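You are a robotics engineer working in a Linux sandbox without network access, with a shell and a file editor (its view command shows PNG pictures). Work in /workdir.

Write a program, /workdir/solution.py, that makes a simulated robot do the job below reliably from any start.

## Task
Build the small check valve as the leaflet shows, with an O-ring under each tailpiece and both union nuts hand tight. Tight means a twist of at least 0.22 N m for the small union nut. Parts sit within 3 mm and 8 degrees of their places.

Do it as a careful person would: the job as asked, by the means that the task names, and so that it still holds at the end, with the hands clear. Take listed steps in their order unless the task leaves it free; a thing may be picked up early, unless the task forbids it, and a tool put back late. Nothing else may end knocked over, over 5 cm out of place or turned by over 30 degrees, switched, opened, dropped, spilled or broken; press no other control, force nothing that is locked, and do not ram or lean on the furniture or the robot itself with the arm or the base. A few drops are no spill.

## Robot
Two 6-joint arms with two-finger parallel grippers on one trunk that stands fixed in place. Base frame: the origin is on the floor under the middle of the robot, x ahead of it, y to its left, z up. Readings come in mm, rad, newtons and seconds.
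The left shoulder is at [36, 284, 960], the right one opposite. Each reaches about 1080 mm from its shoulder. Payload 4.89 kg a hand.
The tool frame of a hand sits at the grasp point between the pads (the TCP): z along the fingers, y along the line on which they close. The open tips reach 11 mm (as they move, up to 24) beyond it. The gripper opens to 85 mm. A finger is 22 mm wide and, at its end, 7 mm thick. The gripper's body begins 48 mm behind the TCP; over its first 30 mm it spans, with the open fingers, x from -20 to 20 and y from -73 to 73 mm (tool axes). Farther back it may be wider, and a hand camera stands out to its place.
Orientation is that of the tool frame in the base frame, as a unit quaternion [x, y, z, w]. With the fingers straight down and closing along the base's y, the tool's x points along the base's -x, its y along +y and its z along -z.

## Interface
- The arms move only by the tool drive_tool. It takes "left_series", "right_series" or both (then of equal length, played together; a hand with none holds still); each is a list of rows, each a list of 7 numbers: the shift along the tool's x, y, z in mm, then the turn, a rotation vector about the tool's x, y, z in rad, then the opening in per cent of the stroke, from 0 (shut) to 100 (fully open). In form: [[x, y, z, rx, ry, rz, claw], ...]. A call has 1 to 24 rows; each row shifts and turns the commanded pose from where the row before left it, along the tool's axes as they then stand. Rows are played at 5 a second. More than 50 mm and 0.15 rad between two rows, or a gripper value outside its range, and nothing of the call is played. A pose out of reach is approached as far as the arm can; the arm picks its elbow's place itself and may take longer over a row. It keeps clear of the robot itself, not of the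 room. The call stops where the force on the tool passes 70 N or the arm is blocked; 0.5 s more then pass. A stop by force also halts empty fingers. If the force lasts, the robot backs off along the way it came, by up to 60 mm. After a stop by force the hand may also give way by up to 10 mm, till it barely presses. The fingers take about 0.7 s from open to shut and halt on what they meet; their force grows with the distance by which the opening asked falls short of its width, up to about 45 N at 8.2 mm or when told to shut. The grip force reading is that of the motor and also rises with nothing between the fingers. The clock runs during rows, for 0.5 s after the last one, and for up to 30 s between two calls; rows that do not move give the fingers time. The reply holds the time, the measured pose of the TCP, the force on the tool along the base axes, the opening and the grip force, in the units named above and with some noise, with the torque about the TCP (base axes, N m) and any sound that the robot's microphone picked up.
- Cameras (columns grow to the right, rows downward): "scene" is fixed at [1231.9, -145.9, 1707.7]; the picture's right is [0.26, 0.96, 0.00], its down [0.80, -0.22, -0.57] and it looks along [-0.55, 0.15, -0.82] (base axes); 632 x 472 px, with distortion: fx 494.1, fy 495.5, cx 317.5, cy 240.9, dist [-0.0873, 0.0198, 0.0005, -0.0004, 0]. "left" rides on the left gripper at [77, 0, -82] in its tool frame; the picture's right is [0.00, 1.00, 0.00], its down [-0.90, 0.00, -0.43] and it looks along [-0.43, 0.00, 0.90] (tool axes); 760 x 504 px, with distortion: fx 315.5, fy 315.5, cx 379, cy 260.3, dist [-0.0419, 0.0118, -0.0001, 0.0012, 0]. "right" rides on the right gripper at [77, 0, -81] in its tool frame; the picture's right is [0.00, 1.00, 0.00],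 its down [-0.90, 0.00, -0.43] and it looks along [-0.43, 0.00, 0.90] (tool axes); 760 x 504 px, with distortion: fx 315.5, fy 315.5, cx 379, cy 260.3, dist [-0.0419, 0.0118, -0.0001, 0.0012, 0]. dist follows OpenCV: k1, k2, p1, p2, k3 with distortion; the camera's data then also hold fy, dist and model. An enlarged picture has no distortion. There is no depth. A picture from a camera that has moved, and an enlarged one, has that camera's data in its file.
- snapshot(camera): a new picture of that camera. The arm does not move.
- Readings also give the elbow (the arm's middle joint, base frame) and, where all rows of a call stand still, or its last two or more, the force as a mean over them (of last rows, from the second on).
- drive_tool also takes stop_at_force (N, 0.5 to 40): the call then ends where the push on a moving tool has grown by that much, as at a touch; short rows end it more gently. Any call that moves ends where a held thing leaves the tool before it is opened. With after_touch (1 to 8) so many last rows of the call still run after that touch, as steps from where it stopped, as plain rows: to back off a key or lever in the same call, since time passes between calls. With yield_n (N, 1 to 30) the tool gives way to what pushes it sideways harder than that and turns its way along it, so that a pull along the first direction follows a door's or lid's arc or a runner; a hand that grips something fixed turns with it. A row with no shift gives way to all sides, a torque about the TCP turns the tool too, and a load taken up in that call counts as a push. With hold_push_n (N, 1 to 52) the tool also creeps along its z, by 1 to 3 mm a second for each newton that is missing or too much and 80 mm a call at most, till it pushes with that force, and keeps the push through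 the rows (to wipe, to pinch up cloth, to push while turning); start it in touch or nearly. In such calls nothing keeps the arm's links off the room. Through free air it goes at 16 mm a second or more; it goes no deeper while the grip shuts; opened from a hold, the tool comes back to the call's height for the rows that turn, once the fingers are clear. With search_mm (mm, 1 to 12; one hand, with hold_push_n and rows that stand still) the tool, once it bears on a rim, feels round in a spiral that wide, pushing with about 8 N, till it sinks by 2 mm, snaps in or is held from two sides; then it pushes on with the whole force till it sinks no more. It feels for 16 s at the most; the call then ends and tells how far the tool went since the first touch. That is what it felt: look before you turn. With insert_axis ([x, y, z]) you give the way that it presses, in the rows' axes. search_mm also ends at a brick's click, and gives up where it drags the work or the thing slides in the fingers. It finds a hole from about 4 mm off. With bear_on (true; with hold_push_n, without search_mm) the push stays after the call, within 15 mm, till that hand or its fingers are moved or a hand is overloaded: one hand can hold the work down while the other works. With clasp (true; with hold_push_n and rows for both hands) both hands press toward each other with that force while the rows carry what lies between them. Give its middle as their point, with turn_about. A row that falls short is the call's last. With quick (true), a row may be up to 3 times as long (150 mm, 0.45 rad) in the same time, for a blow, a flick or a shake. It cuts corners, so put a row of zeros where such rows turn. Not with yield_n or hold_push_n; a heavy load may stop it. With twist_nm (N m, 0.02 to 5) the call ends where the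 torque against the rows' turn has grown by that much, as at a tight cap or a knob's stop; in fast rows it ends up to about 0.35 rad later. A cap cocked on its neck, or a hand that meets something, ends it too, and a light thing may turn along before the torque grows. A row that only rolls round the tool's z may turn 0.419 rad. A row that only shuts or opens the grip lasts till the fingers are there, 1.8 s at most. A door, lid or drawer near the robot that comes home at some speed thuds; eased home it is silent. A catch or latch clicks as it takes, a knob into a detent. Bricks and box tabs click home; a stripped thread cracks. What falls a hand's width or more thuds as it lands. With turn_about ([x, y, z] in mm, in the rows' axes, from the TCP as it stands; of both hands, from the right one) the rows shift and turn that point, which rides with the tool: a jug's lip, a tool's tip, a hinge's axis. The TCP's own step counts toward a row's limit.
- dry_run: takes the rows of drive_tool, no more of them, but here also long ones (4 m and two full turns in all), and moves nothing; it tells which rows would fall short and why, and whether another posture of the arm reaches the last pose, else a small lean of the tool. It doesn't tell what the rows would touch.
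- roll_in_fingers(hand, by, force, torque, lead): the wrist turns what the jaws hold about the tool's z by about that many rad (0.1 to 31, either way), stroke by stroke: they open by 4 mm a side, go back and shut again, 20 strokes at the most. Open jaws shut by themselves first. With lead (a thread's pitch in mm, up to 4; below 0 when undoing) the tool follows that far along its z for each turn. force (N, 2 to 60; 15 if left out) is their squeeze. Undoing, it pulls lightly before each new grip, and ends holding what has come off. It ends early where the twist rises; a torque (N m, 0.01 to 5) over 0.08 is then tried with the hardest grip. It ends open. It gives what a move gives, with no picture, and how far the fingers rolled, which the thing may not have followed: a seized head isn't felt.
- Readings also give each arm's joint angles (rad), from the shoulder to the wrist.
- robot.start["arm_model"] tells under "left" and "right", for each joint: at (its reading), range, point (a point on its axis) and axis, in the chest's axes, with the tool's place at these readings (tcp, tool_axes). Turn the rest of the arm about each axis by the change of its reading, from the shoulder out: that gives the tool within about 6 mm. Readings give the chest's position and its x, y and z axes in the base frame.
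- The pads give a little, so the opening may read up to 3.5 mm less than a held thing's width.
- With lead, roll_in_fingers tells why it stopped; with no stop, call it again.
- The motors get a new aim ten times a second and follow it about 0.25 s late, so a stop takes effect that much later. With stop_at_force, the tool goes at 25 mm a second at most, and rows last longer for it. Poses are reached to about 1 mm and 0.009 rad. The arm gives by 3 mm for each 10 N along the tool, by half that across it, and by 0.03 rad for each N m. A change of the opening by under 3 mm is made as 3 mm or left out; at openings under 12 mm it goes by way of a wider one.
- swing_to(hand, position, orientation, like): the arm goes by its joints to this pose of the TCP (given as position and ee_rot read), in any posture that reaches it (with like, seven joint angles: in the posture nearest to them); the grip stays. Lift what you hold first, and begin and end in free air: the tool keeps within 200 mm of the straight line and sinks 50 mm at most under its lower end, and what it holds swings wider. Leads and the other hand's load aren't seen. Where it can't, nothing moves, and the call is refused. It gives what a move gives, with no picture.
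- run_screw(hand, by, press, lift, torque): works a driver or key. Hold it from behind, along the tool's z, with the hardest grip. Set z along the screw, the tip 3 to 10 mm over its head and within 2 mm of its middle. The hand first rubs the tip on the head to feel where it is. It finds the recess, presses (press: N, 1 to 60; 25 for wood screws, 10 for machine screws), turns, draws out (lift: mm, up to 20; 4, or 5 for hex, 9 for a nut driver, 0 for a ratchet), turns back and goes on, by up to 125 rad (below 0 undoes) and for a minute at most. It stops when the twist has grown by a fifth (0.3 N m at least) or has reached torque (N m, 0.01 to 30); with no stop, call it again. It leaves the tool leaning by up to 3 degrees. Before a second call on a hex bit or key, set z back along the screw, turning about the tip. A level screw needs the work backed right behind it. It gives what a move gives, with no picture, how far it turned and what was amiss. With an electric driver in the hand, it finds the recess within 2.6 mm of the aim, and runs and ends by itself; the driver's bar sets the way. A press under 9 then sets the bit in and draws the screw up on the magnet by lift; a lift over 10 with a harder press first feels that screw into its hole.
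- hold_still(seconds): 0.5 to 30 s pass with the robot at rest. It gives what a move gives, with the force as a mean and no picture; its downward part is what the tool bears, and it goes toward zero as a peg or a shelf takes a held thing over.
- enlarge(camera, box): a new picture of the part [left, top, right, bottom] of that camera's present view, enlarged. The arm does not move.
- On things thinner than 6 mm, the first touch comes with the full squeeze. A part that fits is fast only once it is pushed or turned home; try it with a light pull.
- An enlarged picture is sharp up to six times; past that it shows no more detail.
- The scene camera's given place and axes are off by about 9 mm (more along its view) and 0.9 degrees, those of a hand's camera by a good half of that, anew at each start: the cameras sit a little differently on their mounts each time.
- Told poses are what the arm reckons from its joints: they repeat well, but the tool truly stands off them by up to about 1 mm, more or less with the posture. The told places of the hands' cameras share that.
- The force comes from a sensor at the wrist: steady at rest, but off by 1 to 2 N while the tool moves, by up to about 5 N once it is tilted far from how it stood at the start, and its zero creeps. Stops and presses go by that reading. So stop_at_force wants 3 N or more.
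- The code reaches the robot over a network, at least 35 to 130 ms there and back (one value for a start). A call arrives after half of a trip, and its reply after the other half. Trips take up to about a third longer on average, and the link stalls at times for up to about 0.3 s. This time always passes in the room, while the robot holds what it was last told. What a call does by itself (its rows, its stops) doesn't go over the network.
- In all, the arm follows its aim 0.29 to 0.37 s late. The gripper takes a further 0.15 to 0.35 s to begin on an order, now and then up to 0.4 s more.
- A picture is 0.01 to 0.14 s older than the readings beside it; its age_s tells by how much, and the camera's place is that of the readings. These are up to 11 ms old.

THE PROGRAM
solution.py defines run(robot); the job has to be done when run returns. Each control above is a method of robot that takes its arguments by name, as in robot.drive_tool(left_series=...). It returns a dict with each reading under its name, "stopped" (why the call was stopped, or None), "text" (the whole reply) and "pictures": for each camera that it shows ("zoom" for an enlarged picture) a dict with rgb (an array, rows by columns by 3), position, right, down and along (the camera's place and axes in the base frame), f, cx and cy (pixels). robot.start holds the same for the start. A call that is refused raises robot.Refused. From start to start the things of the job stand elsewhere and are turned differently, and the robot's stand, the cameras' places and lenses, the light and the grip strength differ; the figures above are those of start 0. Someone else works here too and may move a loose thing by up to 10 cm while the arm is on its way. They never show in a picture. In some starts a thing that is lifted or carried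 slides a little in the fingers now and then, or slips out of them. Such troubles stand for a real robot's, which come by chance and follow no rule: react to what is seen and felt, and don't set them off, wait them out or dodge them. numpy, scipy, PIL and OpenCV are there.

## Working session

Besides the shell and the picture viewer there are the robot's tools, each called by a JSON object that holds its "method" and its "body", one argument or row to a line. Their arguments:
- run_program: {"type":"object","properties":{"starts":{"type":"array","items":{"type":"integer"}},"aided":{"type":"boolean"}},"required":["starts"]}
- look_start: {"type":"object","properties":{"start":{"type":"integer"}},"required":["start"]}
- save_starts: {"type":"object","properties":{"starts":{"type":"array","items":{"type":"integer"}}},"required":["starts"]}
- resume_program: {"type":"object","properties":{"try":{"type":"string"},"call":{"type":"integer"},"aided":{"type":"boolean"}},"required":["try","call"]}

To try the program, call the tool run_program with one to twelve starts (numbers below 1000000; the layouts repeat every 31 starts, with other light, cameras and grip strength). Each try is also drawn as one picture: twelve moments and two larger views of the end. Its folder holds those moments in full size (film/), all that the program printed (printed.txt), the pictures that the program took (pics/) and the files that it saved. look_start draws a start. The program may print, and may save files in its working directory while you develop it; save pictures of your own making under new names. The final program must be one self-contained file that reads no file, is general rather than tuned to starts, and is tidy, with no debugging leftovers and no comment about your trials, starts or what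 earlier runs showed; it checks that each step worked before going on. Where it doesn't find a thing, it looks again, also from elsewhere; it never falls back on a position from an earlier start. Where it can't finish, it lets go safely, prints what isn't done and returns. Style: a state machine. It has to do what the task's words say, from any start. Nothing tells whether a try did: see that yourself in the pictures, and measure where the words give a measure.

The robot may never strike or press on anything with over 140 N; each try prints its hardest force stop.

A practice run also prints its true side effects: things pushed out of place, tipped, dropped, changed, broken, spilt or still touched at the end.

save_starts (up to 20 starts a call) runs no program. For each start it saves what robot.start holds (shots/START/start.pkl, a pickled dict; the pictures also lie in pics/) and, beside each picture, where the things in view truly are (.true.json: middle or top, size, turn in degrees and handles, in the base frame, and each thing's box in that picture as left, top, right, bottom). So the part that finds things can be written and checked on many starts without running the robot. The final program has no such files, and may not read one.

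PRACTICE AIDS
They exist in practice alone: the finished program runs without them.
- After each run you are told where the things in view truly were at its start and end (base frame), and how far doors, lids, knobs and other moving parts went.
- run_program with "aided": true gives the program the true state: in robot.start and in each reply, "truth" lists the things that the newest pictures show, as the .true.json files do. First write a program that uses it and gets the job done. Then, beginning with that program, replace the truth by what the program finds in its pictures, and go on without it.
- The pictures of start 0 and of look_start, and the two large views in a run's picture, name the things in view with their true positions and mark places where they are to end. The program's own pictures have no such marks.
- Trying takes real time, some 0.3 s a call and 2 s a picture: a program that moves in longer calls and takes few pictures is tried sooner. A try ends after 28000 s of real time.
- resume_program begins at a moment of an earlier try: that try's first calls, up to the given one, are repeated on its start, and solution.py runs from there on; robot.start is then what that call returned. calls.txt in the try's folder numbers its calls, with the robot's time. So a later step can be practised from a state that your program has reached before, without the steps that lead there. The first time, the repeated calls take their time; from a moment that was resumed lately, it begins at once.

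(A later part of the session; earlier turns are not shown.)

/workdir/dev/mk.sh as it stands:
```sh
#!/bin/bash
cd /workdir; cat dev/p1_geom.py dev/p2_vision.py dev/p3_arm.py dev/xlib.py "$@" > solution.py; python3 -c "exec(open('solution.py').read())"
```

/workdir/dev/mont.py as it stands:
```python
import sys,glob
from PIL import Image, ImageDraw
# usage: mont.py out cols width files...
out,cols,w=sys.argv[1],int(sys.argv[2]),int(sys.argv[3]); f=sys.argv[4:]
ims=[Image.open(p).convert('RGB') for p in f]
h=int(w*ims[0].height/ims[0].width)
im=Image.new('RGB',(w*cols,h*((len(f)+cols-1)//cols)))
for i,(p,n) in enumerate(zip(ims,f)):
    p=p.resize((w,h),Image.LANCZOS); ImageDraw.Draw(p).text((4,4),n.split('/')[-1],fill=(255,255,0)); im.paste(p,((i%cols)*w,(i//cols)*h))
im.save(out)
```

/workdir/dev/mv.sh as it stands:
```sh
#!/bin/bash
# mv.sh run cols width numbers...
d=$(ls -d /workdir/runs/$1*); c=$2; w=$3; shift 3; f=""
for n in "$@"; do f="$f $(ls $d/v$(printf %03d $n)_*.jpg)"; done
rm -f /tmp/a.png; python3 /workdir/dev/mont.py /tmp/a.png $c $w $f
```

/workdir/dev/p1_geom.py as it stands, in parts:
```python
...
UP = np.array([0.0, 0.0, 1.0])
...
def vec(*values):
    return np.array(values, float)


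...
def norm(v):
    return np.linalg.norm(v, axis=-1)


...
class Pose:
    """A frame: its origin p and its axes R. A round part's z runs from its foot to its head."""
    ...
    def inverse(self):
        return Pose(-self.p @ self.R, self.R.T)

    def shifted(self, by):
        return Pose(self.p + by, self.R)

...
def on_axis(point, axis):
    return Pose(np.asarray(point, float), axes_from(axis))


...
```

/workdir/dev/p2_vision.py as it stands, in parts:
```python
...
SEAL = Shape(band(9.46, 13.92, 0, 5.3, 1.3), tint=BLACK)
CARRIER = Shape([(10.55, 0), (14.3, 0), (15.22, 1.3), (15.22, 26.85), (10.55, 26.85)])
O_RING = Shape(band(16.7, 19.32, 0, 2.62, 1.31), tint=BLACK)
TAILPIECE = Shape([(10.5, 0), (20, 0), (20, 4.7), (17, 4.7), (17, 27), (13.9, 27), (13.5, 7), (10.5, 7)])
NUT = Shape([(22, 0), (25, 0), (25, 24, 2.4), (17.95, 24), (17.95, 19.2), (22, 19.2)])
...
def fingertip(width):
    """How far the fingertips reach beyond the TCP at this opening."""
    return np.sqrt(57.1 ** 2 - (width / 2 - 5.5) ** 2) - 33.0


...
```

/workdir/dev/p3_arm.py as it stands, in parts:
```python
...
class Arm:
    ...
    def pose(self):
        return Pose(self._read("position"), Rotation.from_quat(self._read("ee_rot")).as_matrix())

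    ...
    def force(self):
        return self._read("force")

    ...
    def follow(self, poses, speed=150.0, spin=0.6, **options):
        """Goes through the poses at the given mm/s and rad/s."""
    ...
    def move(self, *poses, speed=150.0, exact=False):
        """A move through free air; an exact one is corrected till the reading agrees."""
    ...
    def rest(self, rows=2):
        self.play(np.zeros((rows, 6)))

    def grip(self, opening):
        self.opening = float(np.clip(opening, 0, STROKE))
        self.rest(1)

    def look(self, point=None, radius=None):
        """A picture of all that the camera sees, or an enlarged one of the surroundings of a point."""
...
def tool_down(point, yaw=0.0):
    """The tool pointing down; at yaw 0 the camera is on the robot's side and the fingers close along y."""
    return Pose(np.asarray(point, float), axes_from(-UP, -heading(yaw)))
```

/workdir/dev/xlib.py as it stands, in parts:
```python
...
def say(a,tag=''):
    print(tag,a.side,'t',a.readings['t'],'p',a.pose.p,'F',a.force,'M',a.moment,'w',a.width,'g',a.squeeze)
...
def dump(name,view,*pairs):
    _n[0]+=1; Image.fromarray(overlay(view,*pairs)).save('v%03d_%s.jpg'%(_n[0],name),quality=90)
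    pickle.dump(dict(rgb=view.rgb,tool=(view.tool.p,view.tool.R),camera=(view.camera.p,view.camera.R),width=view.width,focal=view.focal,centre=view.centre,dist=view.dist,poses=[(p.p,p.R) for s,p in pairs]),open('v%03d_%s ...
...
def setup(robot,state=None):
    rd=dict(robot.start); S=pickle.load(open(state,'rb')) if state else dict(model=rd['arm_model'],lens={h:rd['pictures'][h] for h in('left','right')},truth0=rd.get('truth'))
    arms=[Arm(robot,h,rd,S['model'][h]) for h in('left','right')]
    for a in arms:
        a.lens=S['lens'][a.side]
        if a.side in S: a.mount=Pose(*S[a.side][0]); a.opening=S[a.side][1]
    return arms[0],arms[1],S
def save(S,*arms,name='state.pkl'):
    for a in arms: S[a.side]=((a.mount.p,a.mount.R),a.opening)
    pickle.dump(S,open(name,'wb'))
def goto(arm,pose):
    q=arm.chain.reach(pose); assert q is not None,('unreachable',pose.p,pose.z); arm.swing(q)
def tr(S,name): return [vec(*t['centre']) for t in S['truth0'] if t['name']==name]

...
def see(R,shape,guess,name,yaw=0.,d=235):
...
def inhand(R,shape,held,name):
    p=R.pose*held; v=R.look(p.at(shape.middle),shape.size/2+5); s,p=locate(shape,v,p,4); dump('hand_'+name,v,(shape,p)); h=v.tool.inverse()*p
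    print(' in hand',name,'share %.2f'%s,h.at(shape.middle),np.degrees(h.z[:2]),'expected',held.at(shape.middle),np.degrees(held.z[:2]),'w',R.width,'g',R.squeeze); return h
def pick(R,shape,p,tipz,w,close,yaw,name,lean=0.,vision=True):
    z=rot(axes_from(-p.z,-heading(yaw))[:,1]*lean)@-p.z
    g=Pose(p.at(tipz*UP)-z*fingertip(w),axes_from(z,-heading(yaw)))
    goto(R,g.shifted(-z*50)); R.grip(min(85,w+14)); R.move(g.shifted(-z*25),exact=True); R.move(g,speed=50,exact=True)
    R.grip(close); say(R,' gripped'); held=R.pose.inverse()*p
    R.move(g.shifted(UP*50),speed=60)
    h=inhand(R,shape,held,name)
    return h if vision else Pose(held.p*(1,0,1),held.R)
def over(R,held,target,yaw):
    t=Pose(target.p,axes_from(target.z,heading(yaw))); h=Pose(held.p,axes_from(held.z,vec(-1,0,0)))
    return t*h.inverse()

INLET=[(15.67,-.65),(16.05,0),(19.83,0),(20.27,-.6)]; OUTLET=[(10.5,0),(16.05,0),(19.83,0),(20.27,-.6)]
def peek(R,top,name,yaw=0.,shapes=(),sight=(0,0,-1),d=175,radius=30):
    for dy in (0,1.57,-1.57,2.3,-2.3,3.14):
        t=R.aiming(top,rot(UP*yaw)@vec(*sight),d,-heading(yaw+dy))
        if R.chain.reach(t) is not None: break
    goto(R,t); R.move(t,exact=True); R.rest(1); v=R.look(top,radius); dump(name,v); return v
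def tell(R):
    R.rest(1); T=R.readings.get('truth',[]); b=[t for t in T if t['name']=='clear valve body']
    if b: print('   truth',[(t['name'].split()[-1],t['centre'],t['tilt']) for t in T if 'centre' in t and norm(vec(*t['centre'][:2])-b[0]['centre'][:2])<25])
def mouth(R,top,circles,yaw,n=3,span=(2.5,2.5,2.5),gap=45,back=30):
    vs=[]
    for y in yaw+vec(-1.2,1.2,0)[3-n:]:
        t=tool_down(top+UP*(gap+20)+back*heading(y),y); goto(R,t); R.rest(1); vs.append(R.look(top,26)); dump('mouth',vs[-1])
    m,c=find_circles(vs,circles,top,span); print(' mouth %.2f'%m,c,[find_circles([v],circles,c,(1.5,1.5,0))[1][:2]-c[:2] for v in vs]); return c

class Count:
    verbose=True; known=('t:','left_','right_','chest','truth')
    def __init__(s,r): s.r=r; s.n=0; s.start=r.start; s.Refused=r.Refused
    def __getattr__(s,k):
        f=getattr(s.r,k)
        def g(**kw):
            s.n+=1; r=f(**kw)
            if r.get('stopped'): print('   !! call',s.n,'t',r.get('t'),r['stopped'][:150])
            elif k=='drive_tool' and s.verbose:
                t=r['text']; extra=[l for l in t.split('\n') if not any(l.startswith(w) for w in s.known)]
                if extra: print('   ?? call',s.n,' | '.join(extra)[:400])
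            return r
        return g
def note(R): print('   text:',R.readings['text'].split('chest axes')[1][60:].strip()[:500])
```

View /tmp/a.png

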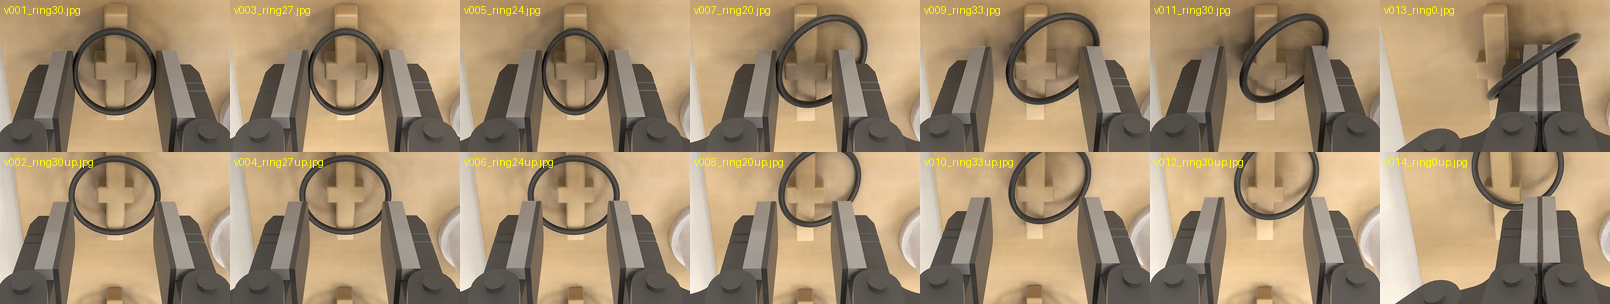

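```bash
cd /workdir; sed -i "s/known=('t:',/known=('left joints allow','right joints allow','t:',/" dev/xlib.py; grep -v "joints allow a turn about the tool's z of: \[[-0-9., ]*\]$" runs/017*/printed.txt | cut -c1-330; dev/mv.sh 017 3 530 1 3 5
```

```text
ring 30 left t 164.0 p [464.5  84.5 800.7] F [-0.2  0.3  0.4] M [-0.04 -0.03  0.  ] w 30.7 g 1.3
   up 19.66420495972943 30.1 0.0 [([465.0, 85.0, 780.0], 0)]
   end 30.464204959729386 [([465.0, 85.0, 780.0], 0)]
ring 27 left t 177.6 p [464.8  84.8 800.8] F [0.3 0.5 0.3] M [-0.06  0.07  0.01] w 27.5 g 0.7
   up 20.13157669905263 27.2 0.1 [([465.0, 85.0, 780.0], 0)]
   end 30.031576699052607 [([465.0, 85.0, 780.0], 0)]
ring 24 left t 191.4 p [464.7  84.8 801.1] F [ 0.   0.  -0.6] M [0.02 0.   0.01] w 25.0 g 0.9
   up 19.739550222513685 24.0 0.0 [([464.0, 85.0, 780.0], 0)]
   end 30.239550222513685 [([464.0, 85.0, 780.0], 0)]
ring 20 left t 205.2 p [464.8  84.7 801.3] F [ 0.   0.  -0.5] M [0.   0.   0.01] w 19.8 g 0.0
   up 20.34597555008645 19.8 0.1 [([472.0, 90.0, 779.0], 26)]
   end 29.84597555008645 [([472.0, 90.0, 779.0], 26)]
ring 33 left t 219.2 p [465.   84.8 798. ] F [-0.4 -0.3  0. ] M [ 0.04 -0.07  0.01] w 33.3 g 0.1
   up 19.637940716087883 33.3 0.1 [([472.0, 90.0, 779.0], 25)]
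   end 30.137940716087883 [([472.0, 90.0, 779.0], 25)]
ring 30 left t 232.7 p [464.8  84.7 798. ] F [-0.1 -0.1  0.2] M [ 0.03 -0.03  0.02] w 30.1 g 0.2
   up 19.56420495972941 30.1 0.2 [([470.0, 93.0, 778.0], 23)]
   end 29.964204959729386 [([470.0, 93.0, 778.0], 23)]
ring 0 left t 250.0 p [480.8  85.7 799.5] F [1.6 1.4 2.4] M [-0.01 -0.09  0.02] w 0.0 g 31.4
   up 16.033882305718407 0.0 31.6 [([472.0, 98.0, 776.0], 15)]
   end 30.33388230571836 [([472.0, 98.0, 776.0], 15)]
```

View /tmp/a.png

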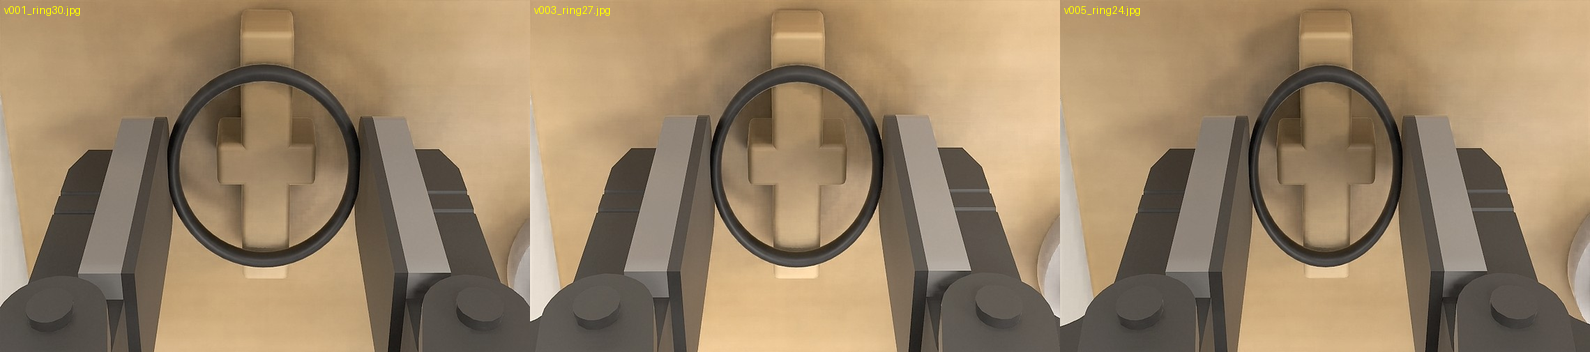

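```bash
cd /workdir; cat > dev/e10.py <<'E'
def run(robot):
    robot=Count(robot); L,R,S=setup(robot,'/workdir/runs/013_start4/ball.pkl'); A=L
    def up(): A.move(A.pose.shifted(UP*(900-A.pose.p[2])))
    od=38.6; h=2.6
    def where(): return [(t['centre'],t['tilt']) for t in A.readings['truth'] if 'o-ring' in t['name'] and norm(vec(*t['centre'])[:2]-c[:2])<35]
    for i,cases in enumerate((((35,-4),(34,-4),(33,-4),(31,-4),(35,-2.5),(34,-2.5),(35,-1.5),(35,-1.5)),((0,.3),(0,.3),(3,.3)))):
      c=vec(*S['rings'][i])
      for w,dz in cases:
        g=tool_down(c+UP*(fingertip(w)+dz)+(vec(16,0,0) if w<10 else 0),-1.57); op=od+10 if w>10 else 14
        A.grip(op); goto(A,g.shifted(UP*30)); A.move(g.shifted(UP*15),exact=True); A.move(g,speed=50,exact=True)
        A.grip(w); A.rest(2); say(A,'ring %d %.1f'%(w,dz)); dump('ring'+str(w),A.look(c+UP*h/2,od/2+6))
        A.follow([g.shifted(UP*20)],speed=20); A.rest(10); W=where(); print('   up %.1f'%(A.pose.p[2]-g.p[2]),A.width,A.squeeze,W); dump('ring'+str(w)+'up',A.look(c+UP*(20+h/2),od/2+6))
        if W and W[0][0][2]>790: A.follow([g],speed=20)
        A.grip(op); A.follow([g.shifted(UP*30)]); W=where(); print('   end',W)
        if not W or W[0][1]>3: break
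        c[:2]=W[0][0][:2]
      up()
E
dev/mk.sh dev/e10.py
```

```text
(no output)
```

{"method": "resume_program", "body": {
  "try": "013_start4",
  "call": 107,
  "aided": true
}}

```text
start 4: the program ran to its end; ended at 329 s after 149 calls; force stops 0; side effects: none; picture: runs/018_start4/film.png
truly, at the start (base frame, mm): clear valve body middle [718.0, 63.0, 823.0], turned 77.0 degrees; grey ball cage middle [746.0, -19.0, 796.0], turned -71.0 degrees; orange check ball middle [589.0, 36.0, 781.0], turned -121.0 degrees; thick seat seal middle [795.0, -10.0, 781.0], turned 0.0 degrees; small tailpiece middle [530.0, 58.0, 783.0], turned -92.0 degrees; small tailpiece middle [634.0, -66.0, 780.0], turned 15.0 degrees; white seat carrier middle [591.0, 127.0, 783.0], turned 164.0 degrees; thin o-ring middle [465.0, 85.0, 780.0], turned 0.0 degrees; small union nut middle [803.0, 104.0, 782.0], turned 1.0 degrees; thin o-ring middle [465.0, 0.0, 780.0], turned 0.0 degrees; small union nut middle [973.0, -25.0, 782.0], turned 95.0 degrees; red desk sign middle [779.0, 396.0, 807.0], turned -16.0 degrees; desk sign back leaf middle [785.0, 415.0, 807.0], turned to 0.0 degrees (shut -20.0, open 0.0); outlet tailpiece middle [623.0, 241.0, 791.0], turned -114.0 degrees; outlet union nut middle [606.0, 249.0, 791.0], turned 66.0 degrees; valve leaflet middle [514.0, 500.0, 893.0], turned 0.0 degrees
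truly, at the end (base frame, mm): clear valve body middle [717.0, 63.0, 823.0], turned 77.0 degrees; grey ball cage middle [717.0, 63.0, 818.0], turned -21.0 degrees; orange check ball middle [717.0, 63.0, 830.0], turned -166.0 degrees; thick seat seal middle [795.0, -10.0, 781.0], turned 0.0 degrees; small tailpiece middle [530.0, 58.0, 783.0], turned -92.0 degrees; small tailpiece middle [634.0, -66.0, 780.0], turned 15.0 degrees; white seat carrier middle [591.0, 127.0, 783.0], turned 164.0 degrees; thin o-ring middle [464.0, 85.0, 780.0], turned 0.0 degrees; small union nut middle [803.0, 104.0, 782.0], turned 1.0 degrees; thin o-ring middle [465.0, -1.0, 780.0], turned 2.0 degrees; small union nut middle [973.0, -25.0, 782.0], turned 95.0 degrees; plywood valve board middle [700.0, 40.0, 769.0], turned 0.0 degrees; outlet union nut middle [606.0, 249.0, 791.0], turned 66.0 degrees; outlet tailpiece middle [623.0, 241.0, 791.0], turned -114.0 degrees; clear check valve middle [550.0, 274.0, 791.0], turned 66.0 degrees; inlet union nut middle [495.0, 298.0, 791.0], turned -114.0 degrees
truly, parts that move: desk sign back leaf turns from -20 (shut) to 0 (open) degrees: 0 at the start, 0 to 0 on the way, 0 at the end
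ring 35 -4.0 left t 165.9 p [464.4  84.9 797.9] F [-0.3  0.6  0. ] M [-0.07 -0.03  0.02] w 35.2 g 0.5
   up 19.8 35.2 0.0 [([464.0, 85.0, 780.0], 0)]
   end [([464.0, 85.0, 780.0], 0)]
ring 34 -4.0 left t 179.7 p [464.   84.5 797.3] F [ 0.  -0.2  0.3] M [0.04 0.   0.03] w 34.6 g 0.5
   up 19.8 33.9 0.1 [([464.0, 85.0, 780.0], 0)]
   end [([464.0, 85.0, 780.0], 0)]
ring 33 -4.0 left t 197.4 p [464.5  85.2 798. ] F [-0.6  0.2 -0.3] M [-0.01 -0.08  0.  ] w 33.6 g 0.4
   up 20.0 33.3 0.0 [([464.0, 85.0, 780.0], 0)]
   end [([464.0, 85.0, 780.0], 0)]
ring 31 -4.0 left t 211.1 p [464.4  84.5 798.1] F [-0.4  0.2 -0.5] M [-0.01 -0.05  0.01] w 31.7 g 0.7
   up 19.7 31.4 0.0 [([464.0, 85.0, 780.0], 0)]
   end [([464.0, 85.0, 780.0], 0)]
ring 35 -2.5 left t 224.7 p [463.9  85.6 799.1] F [0.  0.  0.2] M [0.   0.   0.02] w 35.2 g 0.9
   up 19.7 35.2 0.0 [([464.0, 85.0, 780.0], 0)]
   end [([464.0, 85.0, 780.0], 0)]
ring 34 -2.5 left t 238.3 p [463.8  85.  799.2] F [-0.3  0.3  0.6] M [-0.05 -0.03  0.03] w 34.6 g 0.0
   up 20.1 33.9 0.0 [([464.0, 85.0, 780.0], 0)]
   end [([464.0, 85.0, 780.0], 0)]
ring 35 -1.5 left t 252.1 p [463.7  84.8 800.1] F [0.1 0.4 0. ] M [-0.07  0.01  0.02] w 35.5 g 0.8
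   up 20.3 35.2 0.1 [([464.0, 85.0, 780.0], 0)]
   end [([464.0, 85.0, 780.0], 0)]
ring 35 -1.5 left t 265.7 p [463.9  84.8 800.1] F [-0.6 -0.2 -0.3] M [ 0.04 -0.08  0.02] w 35.2 g 0.8
   up 19.6 35.2 0.0 [([464.0, 85.0, 780.0], 0)]
   end [([464.0, 85.0, 780.0], 0)]
ring 0 0.3 left t 285.0 p [480.7   0.3 803.4] F [0.1 0.4 1.9] M [-0.01  0.02  0.01] w 5.1 g 36.0
   up 19.6 5.1 36.5 [([464.0, 0.0, 800.0], 0)]
   end [([465.0, 0.0, 780.0], 0)]
ring 0 0.3 left t 302.4 p [481.4  -0.7 803.5] F [ 0.2 -0.8  1.7] M [ 0.04 -0.03  0.01] w 5.1 g 35.8
   up 19.8 5.1 36.1 [([465.0, -1.0, 800.0], 0)]
   end [([465.0, -1.0, 780.0], 0)]
ring 3 0.3 left t 318.8 p [481.2  -1.2 803.4] F [-0.2 -0.1  1. ] M [-0.03 -0.02  0.03] w 5.8 g 13.2
   up 19.6 5.8 13.9 [([465.0, -1.0, 800.0], 1)]
   end [([465.0, -1.0, 780.0], 0)]
```

```bash
cd /workdir; python3 dev/mont.py /tmp/a.png 6 266 runs/018*/v*.jpg; head -8 runs/018*/printed.txt | cut -c1-300
```

```text
ring 35 -4.0 left t 165.9 p [464.4  84.9 797.9] F [-0.3  0.6  0. ] M [-0.07 -0.03  0.02] w 35.2 g 0.5
   up 19.8 35.2 0.0 [([464.0, 85.0, 780.0], 0)]
   end [([464.0, 85.0, 780.0], 0)]
ring 34 -4.0 left t 179.7 p [464.   84.5 797.3] F [ 0.  -0.2  0.3] M [0.04 0.   0.03] w 34.6 g 0.5
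   up 19.8 33.9 0.1 [([464.0, 85.0, 780.0], 0)]
   end [([464.0, 85.0, 780.0], 0)]
ring 33 -4.0 left t 197.4 p [464.5  85.2 798. ] F [-0.6  0.2 -0.3] M [-0.01 -0.08  0.  ] w 33.6 g 0.4
   up 20.0 33.3 0.0 [([464.0, 85.0, 780.0], 0)]
```

View /tmp/a.png

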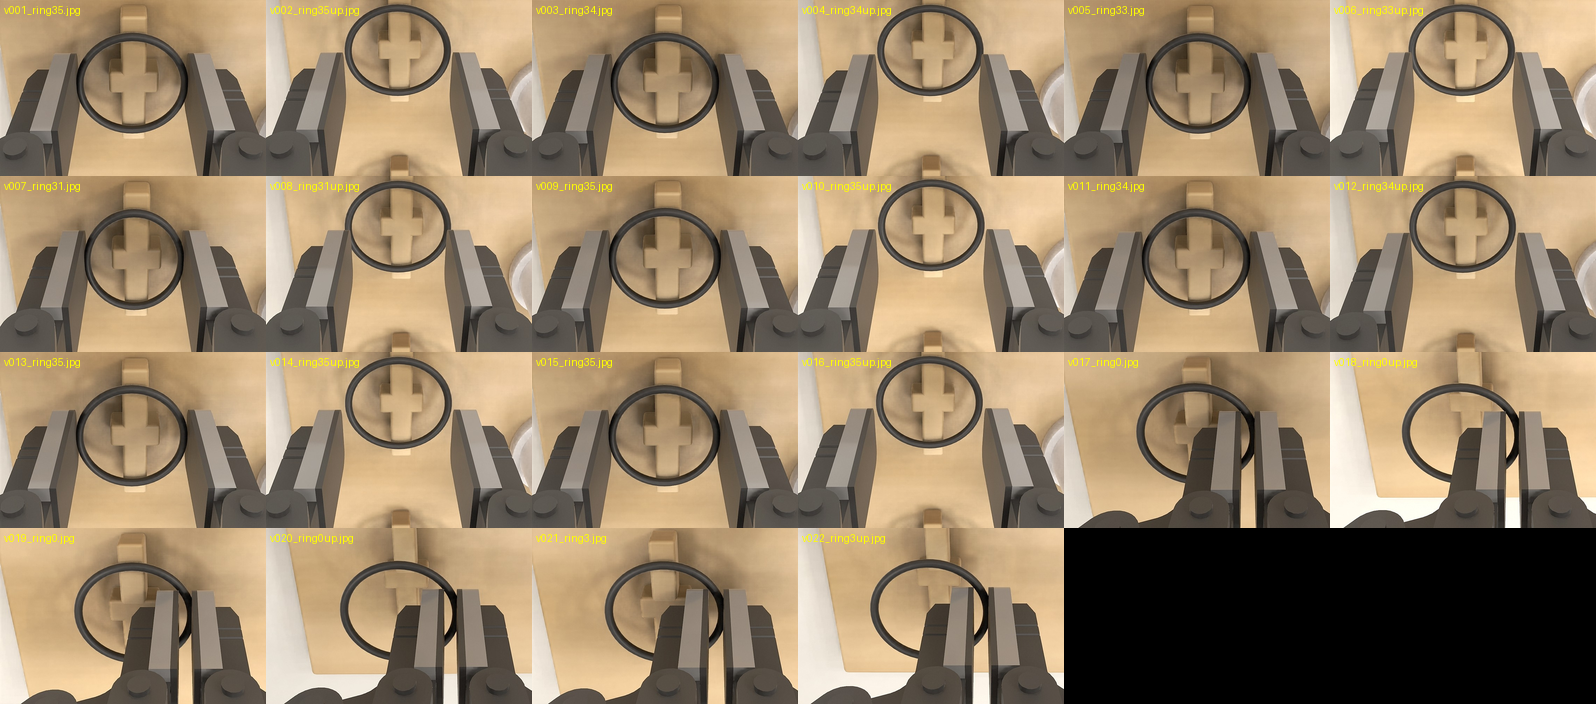

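```bash
cd /workdir; cat > dev/e12.py <<'E'
def run(robot):
    robot=Count(robot); L,R,S=setup(robot,'/workdir/runs/013_start4/ball.pkl'); A=L; Y=-.5
    def mark(name): A.rest(1); S['top']=top; print('== mark',name,robot.n+107); save(S,L,R,name=name+'.pkl')
    at=lambda z,h,y=Y:over(A,h,on_axis(top+z*UP,UP),y)
    def up(): A.move(A.pose.shifted(UP*(980-A.pose.p[2])))
    top=vec(717,63,876); sp=(2,2,0)
    p=on_axis(vec(794.8,-10.3,779),UP)
    h=pick(A,SEAL,p,0.5,28,23.5,-1.57,"seal",vision=False); up()
    top=mouth(A,top,INLET,Y,n=2,span=sp)
    goto(A,at(20,h)); A.move(at(4,h),exact=True)
    A.follow([at(-3,h)],speed=4,stop_at_force=3); say(A,'seal in'); print((A.pose*h).p-top)
    A.grip(34); up(); peek(A,top,'seal_in',Y); tell(A); up(); mark('seal')
    p=see(A,CARRIER,on_axis(tr(S,'white seat carrier')[0]-13.5*UP,UP),'carrier',Y); up()
    h=pick(A,CARRIER,p,16,30.5,0,-.5,'carrier'); up()
    top=mouth(A,top,INLET,Y,n=2,span=sp)
    goto(A,at(20,h)); h=inhand(A,CARRIER,h,'carrier'); A.move(at(3,h),exact=True)
    A.follow([at(-14,h)],speed=6,stop_at_force=4); say(A,'carrier in'); print((A.pose*h).p-top)
    A.grip(40); up(); peek(A,top,'carrier_in',Y); tell(A); up(); mark('carrier')
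    c=vec(*S['rings'][0]); g=tool_down(c+UP*(fingertip(6)+.3)+vec(16.2,0,0),-1.57)
    A.grip(14); goto(A,g.shifted(UP*30)); A.move(g.shifted(UP*15),exact=True); A.move(g,speed=50,exact=True); A.grip(0); say(A,'ring')
    h=A.pose.inverse()*on_axis(c,UP); A.move(g.shifted(UP*40),speed=50); h=inhand(A,O_RING,h,'ring'); up()
    top=mouth(A,top,INLET,Y,n=2,span=sp)
    goto(A,at(20,h)); h=inhand(A,O_RING,h,'ring'); A.move(at(3,h),exact=True)
    A.follow([at(-3,h)],speed=3,stop_at_force=3); say(A,'ring in'); print((A.pose*h).p-top); dump('ring_at',A.look(top,28))
    A.grip(14); up(); peek(A,top,'ring_in',Y); tell(A); peek(A,top,'ring_in',Y,sight=(.8,0,-.6),d=220); up(); mark('ring')
    p=see(A,TAILPIECE,on_axis(tr(S,'small tailpiece')[0]-13.5*UP,UP),'tail',Y); up()
    h=pick(A,TAILPIECE,p,10,34,0,-.5,'tail'); up()
    top=mouth(A,top,INLET,Y,n=2,span=sp)
    goto(A,at(20,h)); h=inhand(A,TAILPIECE,h,'tail'); A.move(at(4,h),exact=True)
    A.follow([at(-4,h)],speed=3,stop_at_force=4); say(A,'tail in'); print((A.pose*h).p-top)
    A.grip(44); up(); peek(A,top,'tail_in',Y); tell(A); tp=see(A,TAILPIECE,on_axis(top,UP),'tail_on',Y); up(); mark('tail')
    p=see(A,NUT,on_axis(tr(S,'small union nut')[0]-12*UP,UP),'nut',Y); up()
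    h=pick(A,NUT,p,5,51,0,-.5,'nut'); up(); top=vec(*tp.p[:2],876)
    goto(A,at(45,h)); h=inhand(A,NUT,h,'nut'); A.move(at(30,h),exact=True); S['h']=(h.p,h.R); mark('nut_over')
    A.follow([at(-20,h)],speed=6,stop_at_force=4); say(A,'nut on'); print((A.pose*h).p-top); tell(A); dump('nut_on',A.look(top,40)); mark('nut_on')
E
dev/mk.sh dev/e12.py
```

```text
(no output)
```

{"method": "resume_program", "body": {
  "try": "013_start4",
  "call": 107,
  "aided": true
}}

```text
start 4: the program ran to its end; ended at 397 s after 169 calls; force stops 0; side effects: cv nut a is still touched; picture: runs/019_start4/film.png
truly, at the start (base frame, mm): clear valve body middle [718.0, 63.0, 823.0], turned 77.0 degrees; grey ball cage middle [746.0, -19.0, 796.0], turned -71.0 degrees; orange check ball middle [589.0, 36.0, 781.0], turned -121.0 degrees; thick seat seal middle [795.0, -10.0, 781.0], turned 0.0 degrees; small tailpiece middle [530.0, 58.0, 783.0], turned -92.0 degrees; small tailpiece middle [634.0, -66.0, 780.0], turned 15.0 degrees; white seat carrier middle [591.0, 127.0, 783.0], turned 164.0 degrees; thin o-ring middle [465.0, 85.0, 780.0], turned 0.0 degrees; small union nut middle [803.0, 104.0, 782.0], turned 1.0 degrees; thin o-ring middle [465.0, 0.0, 780.0], turned 0.0 degrees; small union nut middle [973.0, -25.0, 782.0], turned 95.0 degrees; red desk sign middle [779.0, 396.0, 807.0], turned -16.0 degrees; desk sign back leaf middle [785.0, 415.0, 807.0], turned to 0.0 degrees (shut -20.0, open 0.0); outlet tailpiece middle [623.0, 241.0, 791.0], turned -114.0 degrees; outlet union nut middle [606.0, 249.0, 791.0], turned 66.0 degrees; valve leaflet middle [514.0, 500.0, 893.0], turned 0.0 degrees
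truly, at the end (base frame, mm): clear valve body middle [710.0, 58.0, 823.0], turned 75.0 degrees; grey ball cage middle [710.0, 58.0, 818.0], turned -22.0 degrees; orange check ball middle [710.0, 58.0, 830.0], turned -168.0 degrees; thick seat seal middle [709.0, 58.0, 846.0], turned 60.0 degrees; small tailpiece middle [713.0, 60.0, 890.0], turned -107.0 degrees; small tailpiece middle [634.0, -66.0, 780.0], turned 15.0 degrees; white seat carrier middle [710.0, 58.0, 863.0], turned 156.0 degrees; thin o-ring middle [710.0, 58.0, 874.0], turned 57.0 degrees; small union nut middle [716.0, 62.0, 897.0], turned 1.0 degrees; thin o-ring middle [465.0, 0.0, 780.0], turned 0.0 degrees; small union nut middle [973.0, -25.0, 782.0], turned 95.0 degrees; plywood valve board middle [700.0, 40.0, 769.0], turned 0.0 degrees; outlet tailpiece middle [623.0, 241.0, 791.0], turned -114.0 degrees; outlet union nut middle [606.0, 249.0, 791.0], turned 66.0 degrees; clear check valve middle [550.0, 274.0, 791.0], turned 66.0 degrees; blue parts tray middle [925.0, 215.0, 770.0], turned 2.0 degrees
truly, parts that move: desk sign back leaf turns from -20 (shut) to 0 (open) degrees: 0 at the start, 0 to 0 on the way, 0 at the end
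62.0, 863.0], 0), ('o-ring', [716.0, 62.0, 876.0], 0)]
== mark ring 204
   singles [array([-0.48, -0.11,  0.51]), array([-0.03,  0.35,  0.5 ])]
tail share 0.76 2 [529.76  57.7  783.06] [-0.08  0.19] guess [530.  58. 783.]
 gripped left t 315.7 p [529.5  57.9 802.4] F [ 0.1 -0.4  0.5] M [0.06 0.03 0.  ] w 34.6 g 39.1
 in hand tail share 0.75 [ 0.21 -0.16 19.11] [ 0.15 -0.26] expected [-0.31 -0.01 19.34] [0.13 0.01] w 34.6 g 38.8
 mouth 0.96 [714.45  62.4  876.  ] [array([0.2 , 0.15]), array([ 0.7, -0.3])]
 in hand tail share 0.78 [ 0.3  -0.12 19.  ] [ 0.07 -0.29] expected [ 0.21 -0.16 19.11] [ 0.15 -0.26] w 34.6 g 39.2
   !! call 124 t 334.8 stopped in row 11 (left hand): the force on the tool changed by as much as was asked; the commanded pose now lies on the row's line, as far along as t
tail in left t 334.8 p [715.   61.9 909.3] F [-0.1  0.1  1.3] M [ 0.   -0.03  0.02] w 34.6 g 39.1
[ 0.27 -0.47  0.8 ]
   truth [('body', [715.0, 62.0, 823.0], 0), ('cage', [716.0, 62.0, 818.0], 0), ('ball', [716.0, 62.0, 830.0], 3), ('seal', [715.0, 62.0, 846.0], 0), ('tailpiece', [715.0, 62.0, 890.0], 0), ('carrier', [715.0, 62.0, 863.0], 0), ('o-ring', [716.0, 62.0, 876.0], 0)]
   singles [array([-0.37, -0.01,  0.22]), array([0.09, 0.1 , 0.27])]
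tail_on share 0.74 2 [714.97  61.78 890.27] [-0.07 -0.04] guess [714.45  62.4  889.5 ]
== mark tail 249
   singles [array([ 0.1 ,  0.07, -0.23]), array([ 0.05, -0.06, -0.01])]
nut share 0.73 2 [802.78 103.96 781.45] [-0.22  0.39] guess [803. 104. 782.]
 gripped left t 379.3 p [802.2 103.8 794.9] F [-0.3 -0.8  0.7] M [ 0.1  -0.04  0.02] w 51.8 g 38.6
 in hand nut share 0.89 [-0.14 -0.15 13.52] [-0.25 -0.25] expected [-0.28  0.47 13.45] [-0.26  0.05] w 51.8 g 38.6
 in hand nut share 0.88 [-0.13 -0.13 13.52] [-0.25 -0.29] expected [-0.14 -0.15 13.52] [-0.25 -0.25] w 51.8 g 38.6
== mark nut_over 272
   !! call 166 t 395.4 stopped in row 22 (left hand): the force on the tool changed by as much as was asked; the commanded pose now lies on the row's line, as far along as t
nut on left t 395.4 p [715.2  61.1 909.7] F [-0.6 -0.1  1.1] M [ 0.03 -0.08 -0.01] w 51.8 g 38.9
[ 0.26 -0.94  8.18]
   truth [('body', [710.0, 58.0, 823.0], 0), ('cage', [710.0, 58.0, 818.0], 0), ('ball', [710.0, 58.0, 830.0], 3), ('seal', [709.0, 58.0, 846.0], 0), ('tailpiece', [713.0, 60.0, 890.0], 0), ('carrier', [710.0, 58.0, 863.0], 0), ('o-ring', [710.0, 58.0, 874.0], 0), ('nut', [716.0, 62.0, 897.0], 0), ('board', [700.0, 40.0, 769.0], 0)]
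== mark nut_on 276
```

```bash
cd /workdir; python3 dev/mont.py /tmp/a.png 4 400 runs/019*/v*_{in,at,on}.jpg; head -22 runs/019*/printed.txt | cut -c1-300
```

```text
 gripped left t 161.9 p [794.5 -10.  802.8] F [-0.3 -0.1  0.2] M [ 0.   -0.02  0.03] w 24.0 g 1.8
 in hand seal share 0.50 [-7.11  0.5  32.31] [5.89 0.89] expected [-0.33  0.33 21.15] [ 0.08 -0.08] w 24.0 g 2.0
 mouth 1.04 [716.45  63.05 876.  ] [array([0., 0.]), array([0.05, 0.  ])]
   !! call 17 t 180.6 stopped in row 9 (left hand): the force on the tool changed by as much as was asked; the commanded pose now lies on the row's line, as far along as th
seal in left t 180.6 p [716.4  63.3 899.2] F [0.2 0.5 0.4] M [-0.06  0.02  0.02] w 24.0 g 2.5
[ 0.23  0.05 -0.6 ]
   truth [('body', [717.0, 63.0, 823.0], 0), ('cage', [717.0, 63.0, 818.0], 0), ('ball', [717.0, 63.0, 830.0], 3), ('seal', [716.0, 63.0, 846.0], 0)]
== mark seal 133
   singles [array([ 0.11,  0.12, -0.34]), array([0.08, 0.01, 0.15])]
carrier share 0.98 2 [590.87 126.76 783.02] [-0.26  0.21] guess [591.   127.   782.92]
 gripped left t 210.7 p [590.6 126.4 809. ] F [-0.6  0.   0.3] M [-0.03 -0.06  0.02] w 30.4 g 39.3
 in hand carrier share 0.95 [ 0.41 -0.11 25.98] [-0.34 -0.02] expected [ 0.04  0.42 25.98] [0.1  0.11] w 30.4 g 38.7
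 mouth 1.01 [716.25  63.15 876.  ] [array([ 0.25, -0.15]), array([0.05, 0.05])]
 in hand carrier share 0.93 [ 0.42 -0.1  25.97] [-0.3  -0.05] expected [ 0.41 -0.11 25.98] [-0.34 -0.02] w 30.4 g 38.8
carrier in left t 229.2 p [717.1  63.4 902.4] F [-0.6 -0.1  0. ] M [ 0.01 -0.06  0.02] w 30.4 g 38.9
[  0.45   0.07 -12.99]
   truth [('body', [717.0, 63.0, 823.0], 0), ('cage', [717.0, 63.0, 818.0], 0), ('ball', [717.0, 63.0, 830.0], 3), ('seal', [716.0, 63.0, 846.0], 0), ('carrier', [717.0, 63.0, 863.0], 0)]
== mark carrier 168
ring left t 254.0 p [480.4  84.6 803.3] F [ 0.3 -0.6  1.1] M [0.04 0.04 0.02] w 5.1 g 36.6
 in hand ring share 1.00 [  0.26 -16.22  23.53] [ 0.23 -0.23] expected [  0.24 -15.77  23.26] [0. 0.] w 5.1 g 36.5
 mouth 1.09 [716.25  63.05 876.  ] [array([ 0. , -0.1]), array([0.15, 0.15])]
 in hand ring share 1.00 [  0.21 -16.25  23.66] [ 0.54 -0.16] expected [  0.26 -16.22  23.53] [ 0.23 -0.23] w 5.1 g 35.9
```

View /tmp/a.png

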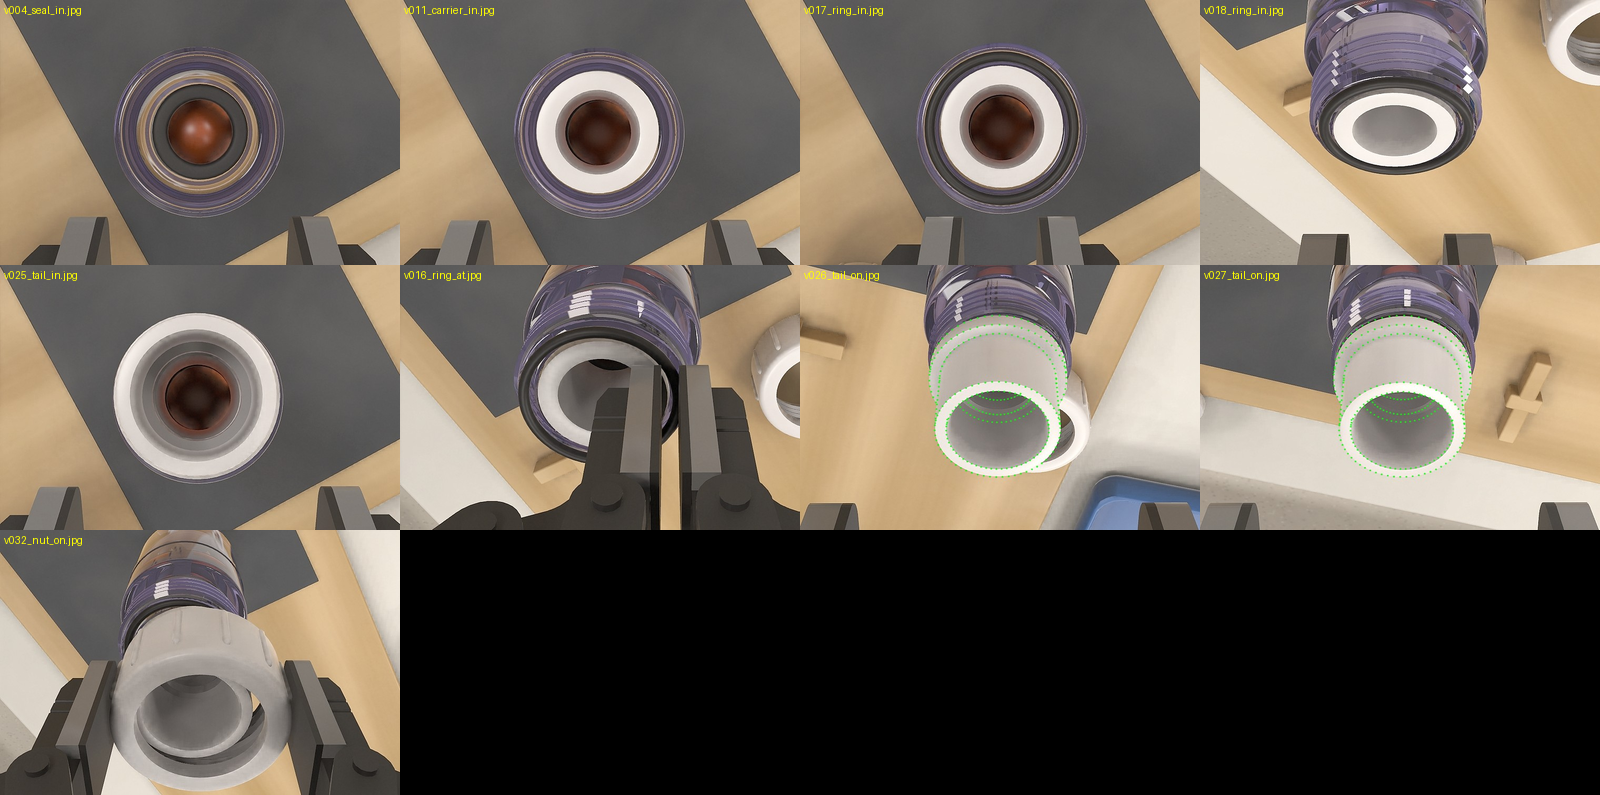

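```bash
cd /workdir; cat > dev/e13.py <<'E'
def tell(R,rest=True):
    if rest: R.rest(1)
    T=R.readings.get('truth',[]); b=[t for t in T if t['name']=='clear valve body']
    if b: print('   ',' '.join('%s%s t%d y%d'%(t['name'].split()[-1][:4],[int(x) for x in t['centre']],t['tilt'],t['yaw']) for t in T if 'centre' in t and norm(vec(*t['centre'][:2])-b[0]['centre'][:2])<25 and t['name'].split()[-1] in('body','tailpiece','nut','o-ring')))
def run(robot):
    robot=Count(robot); L,R,S=setup(robot,'/workdir/runs/019_start4/nut_over.pkl'); A=L; Y=-.5; top=S['top']; h=Pose(*S['h'])
    at=lambda z,h,y=Y:over(A,h,on_axis(top+z*UP,UP),y)
    print(top); tell(A); dump('a',A.look(top,40))
    for z in (20,12,10,9,8,7,6,4,2,0,-2,-4,-6):
        st=A.follow([at(z,h)],speed=4,stop_at_force=3); print(z,(A.pose*h).p-top,A.force); tell(A,False)
        if st: break
    dump('a',A.look(top,40))
E
dev/mk.sh dev/e13.py
```

```text
(no output)
```

{"method": "resume_program", "body": {
  "try": "019_start4",
  "call": 272,
  "aided": true
}}

```text
start 4: the program ran to its end; ended at 405 s after 11 calls; force stops 0; side effects: cv nut a is still touched; picture: runs/020_start4/film.png
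truly, at the start (base frame, mm): clear valve body middle [718.0, 63.0, 823.0], turned 77.0 degrees; grey ball cage middle [746.0, -19.0, 796.0], turned -71.0 degrees; orange check ball middle [589.0, 36.0, 781.0], turned -121.0 degrees; thick seat seal middle [795.0, -10.0, 781.0], turned 0.0 degrees; small tailpiece middle [530.0, 58.0, 783.0], turned -92.0 degrees; small tailpiece middle [634.0, -66.0, 780.0], turned 15.0 degrees; white seat carrier middle [591.0, 127.0, 783.0], turned 164.0 degrees; thin o-ring middle [465.0, 85.0, 780.0], turned 0.0 degrees; small union nut middle [803.0, 104.0, 782.0], turned 1.0 degrees; thin o-ring middle [465.0, 0.0, 780.0], turned 0.0 degrees; small union nut middle [973.0, -25.0, 782.0], turned 95.0 degrees; red desk sign middle [779.0, 396.0, 807.0], turned -16.0 degrees; desk sign back leaf middle [785.0, 415.0, 807.0], turned to 0.0 degrees (shut -20.0, open 0.0); outlet tailpiece middle [623.0, 241.0, 791.0], turned -114.0 degrees; outlet union nut middle [606.0, 249.0, 791.0], turned 66.0 degrees; valve leaflet middle [514.0, 500.0, 893.0], turned 0.0 degrees
truly, at the end (base frame, mm): clear valve body middle [710.0, 58.0, 823.0], turned 75.0 degrees; grey ball cage middle [710.0, 58.0, 818.0], turned -22.0 degrees; orange check ball middle [710.0, 58.0, 830.0], turned -168.0 degrees; thick seat seal middle [709.0, 58.0, 846.0], turned 60.0 degrees; small tailpiece middle [714.0, 60.0, 890.0], turned -108.0 degrees; small tailpiece middle [634.0, -66.0, 780.0], turned 15.0 degrees; white seat carrier middle [710.0, 58.0, 863.0], turned 156.0 degrees; thin o-ring middle [710.0, 58.0, 874.0], turned 57.0 degrees; small union nut middle [716.0, 62.0, 896.0], turned 1.0 degrees; thin o-ring middle [465.0, 0.0, 780.0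], turned 0.0 degrees; small union nut middle [973.0, -25.0, 782.0], turned 95.0 degrees; plywood valve board middle [700.0, 40.0, 769.0], turned 0.0 degrees; outlet tailpiece middle [623.0, 241.0, 791.0], turned -114.0 degrees; outlet union nut middle [606.0, 249.0, 791.0], turned 66.0 degrees; clear check valve middle [550.0, 274.0, 791.0], turned 66.0 degrees; blue parts tray middle [925.0, 215.0, 770.0], turned 2.0 degrees
truly, parts that move: desk sign back leaf turns from -20 (shut) to 0 (open) degrees: 0 at the start, 0 to 0 on the way, 0 at the end
[714.99  61.79 876.  ]
    body[710, 58, 823] t0 y75 tail[713, 60, 890] t0 y-107 o-ri[710, 58, 876] t0 y57 nut[716, 61, 919] t0 y1
20 [ 0.37 -0.43 19.39] [-0.4 -0.1  0.7]
    body[710, 58, 823] t0 y75 tail[713, 60, 890] t0 y-107 o-ri[710, 58, 876] t0 y57 nut[716, 61, 908] t0 y1
12 [ 0.62 -0.44 11.39] [-0.6 -0.6  0.2]
    body[710, 58, 823] t0 y75 tail[713, 60, 890] t0 y-107 o-ri[710, 58, 876] t0 y57 nut[716, 61, 900] t0 y1
10 [ 0.57 -0.39 10.38] [-0.7 -0.5  0.4]
    body[710, 58, 823] t0 y75 tail[713, 60, 890] t0 y-107 o-ri[710, 58, 876] t0 y57 nut[716, 61, 899] t0 y1
9 [ 0.47 -0.59  9.08] [-0.2 -0.5  0.5]
    body[710, 58, 823] t0 y75 tail[713, 60, 890] t0 y-107 o-ri[710, 58, 876] t0 y57 nut[716, 61, 898] t0 y1
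8 [-0.17 -0.14  8.48] [-0.2 -0.7  0.2]
    body[710, 58, 823] t0 y75 tail[713, 60, 890] t0 y-107 o-ri[710, 58, 876] t0 y57 nut[715, 62, 897] t1 y1
7 [-0.22 -0.33  8.18] [-0.3 -0.8  2.6]
    body[710, 58, 823] t0 y75 tail[713, 60, 890] t0 y-107 o-ri[710, 58, 875] t0 y57 nut[715, 62, 896] t1 y1
6 [-0.22 -0.43  8.08] [-0.6 -0.6  4.7]
    body[710, 58, 823] t0 y75 tail[713, 60, 890] t1 y-107 o-ri[710, 58, 875] t0 y57 nut[715, 61, 896] t1 y1
   !! call 10 t 405.0 stopped in row 4 (left hand): the force on the tool changed by as much as was asked; the commanded pose now lies on the row's line, as far along as th
4 [ 0.15 -0.09  8.18] [-0.8 -0.4  1.3]
    body[710, 58, 823] t0 y75 tail[714, 60, 890] t0 y-108 o-ri[710, 58, 874] t0 y57 nut[716, 62, 896] t0 y1
```

```bash
cd /workdir; python3 - <<'E'
s=open('dev/xlib.py').read()
old=s[s.index("def tell("):s.index("def mouth(")]
new=open('dev/e13.py').read().split('def run')[0]
s=s.replace(old,new)
open('dev/xlib.py','w').write(s)
E
cat > dev/e13.py <<'E'
def run(robot):
    robot=Count(robot); L,R,S=setup(robot,'/workdir/runs/019_start4/tail.pkl'); A=L; Y=-.5; top=vec(714.97,61.78,876)
    def mark(name): A.rest(1); S['top']=top; print('== mark',name,robot.n+249); save(S,L,R,name=name+'.pkl')
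    at=lambda z,h,y=Y:over(A,h,on_axis(top+z*UP,UP),y)
    def up(): A.move(A.pose.shifted(UP*(980-A.pose.p[2])))
    p=on_axis(vec(802.8,103.8,770),UP); goto(A,tool_down(vec(803,104,980),-2.6)); tell(A)
    h=pick(A,NUT,p,5,51,0,-2.6,'nut'); up(); tell(A)
    goto(A,at(45,h)); h=inhand(A,NUT,h,'nut'); A.move(at(30,h),exact=True); S['h']=(h.p,h.R); tell(A); mark('nut_over')
    for z in (20,10,7,4,2,0,-2,-4,-6,-9,-12):
        st=A.follow([at(z,h)],speed=4,stop_at_force=3); print(z,(A.pose*h).p-top,A.force); tell(A,False)
        if st or A.force[2]>2: break
    dump('a',A.look(top,40)); mark('nut_on')
    r=robot.roll_in_fingers(hand='left',by=6.0,lead=3.0,torque=.3,force=20); A.readings.update(r); A.aim=A.pose; note(A); say(A); print((A.pose*h).p-top); tell(A)
    dump('a',A.look(top,40))
E
dev/mk.sh dev/e13.py
```

```text
(no output)
```

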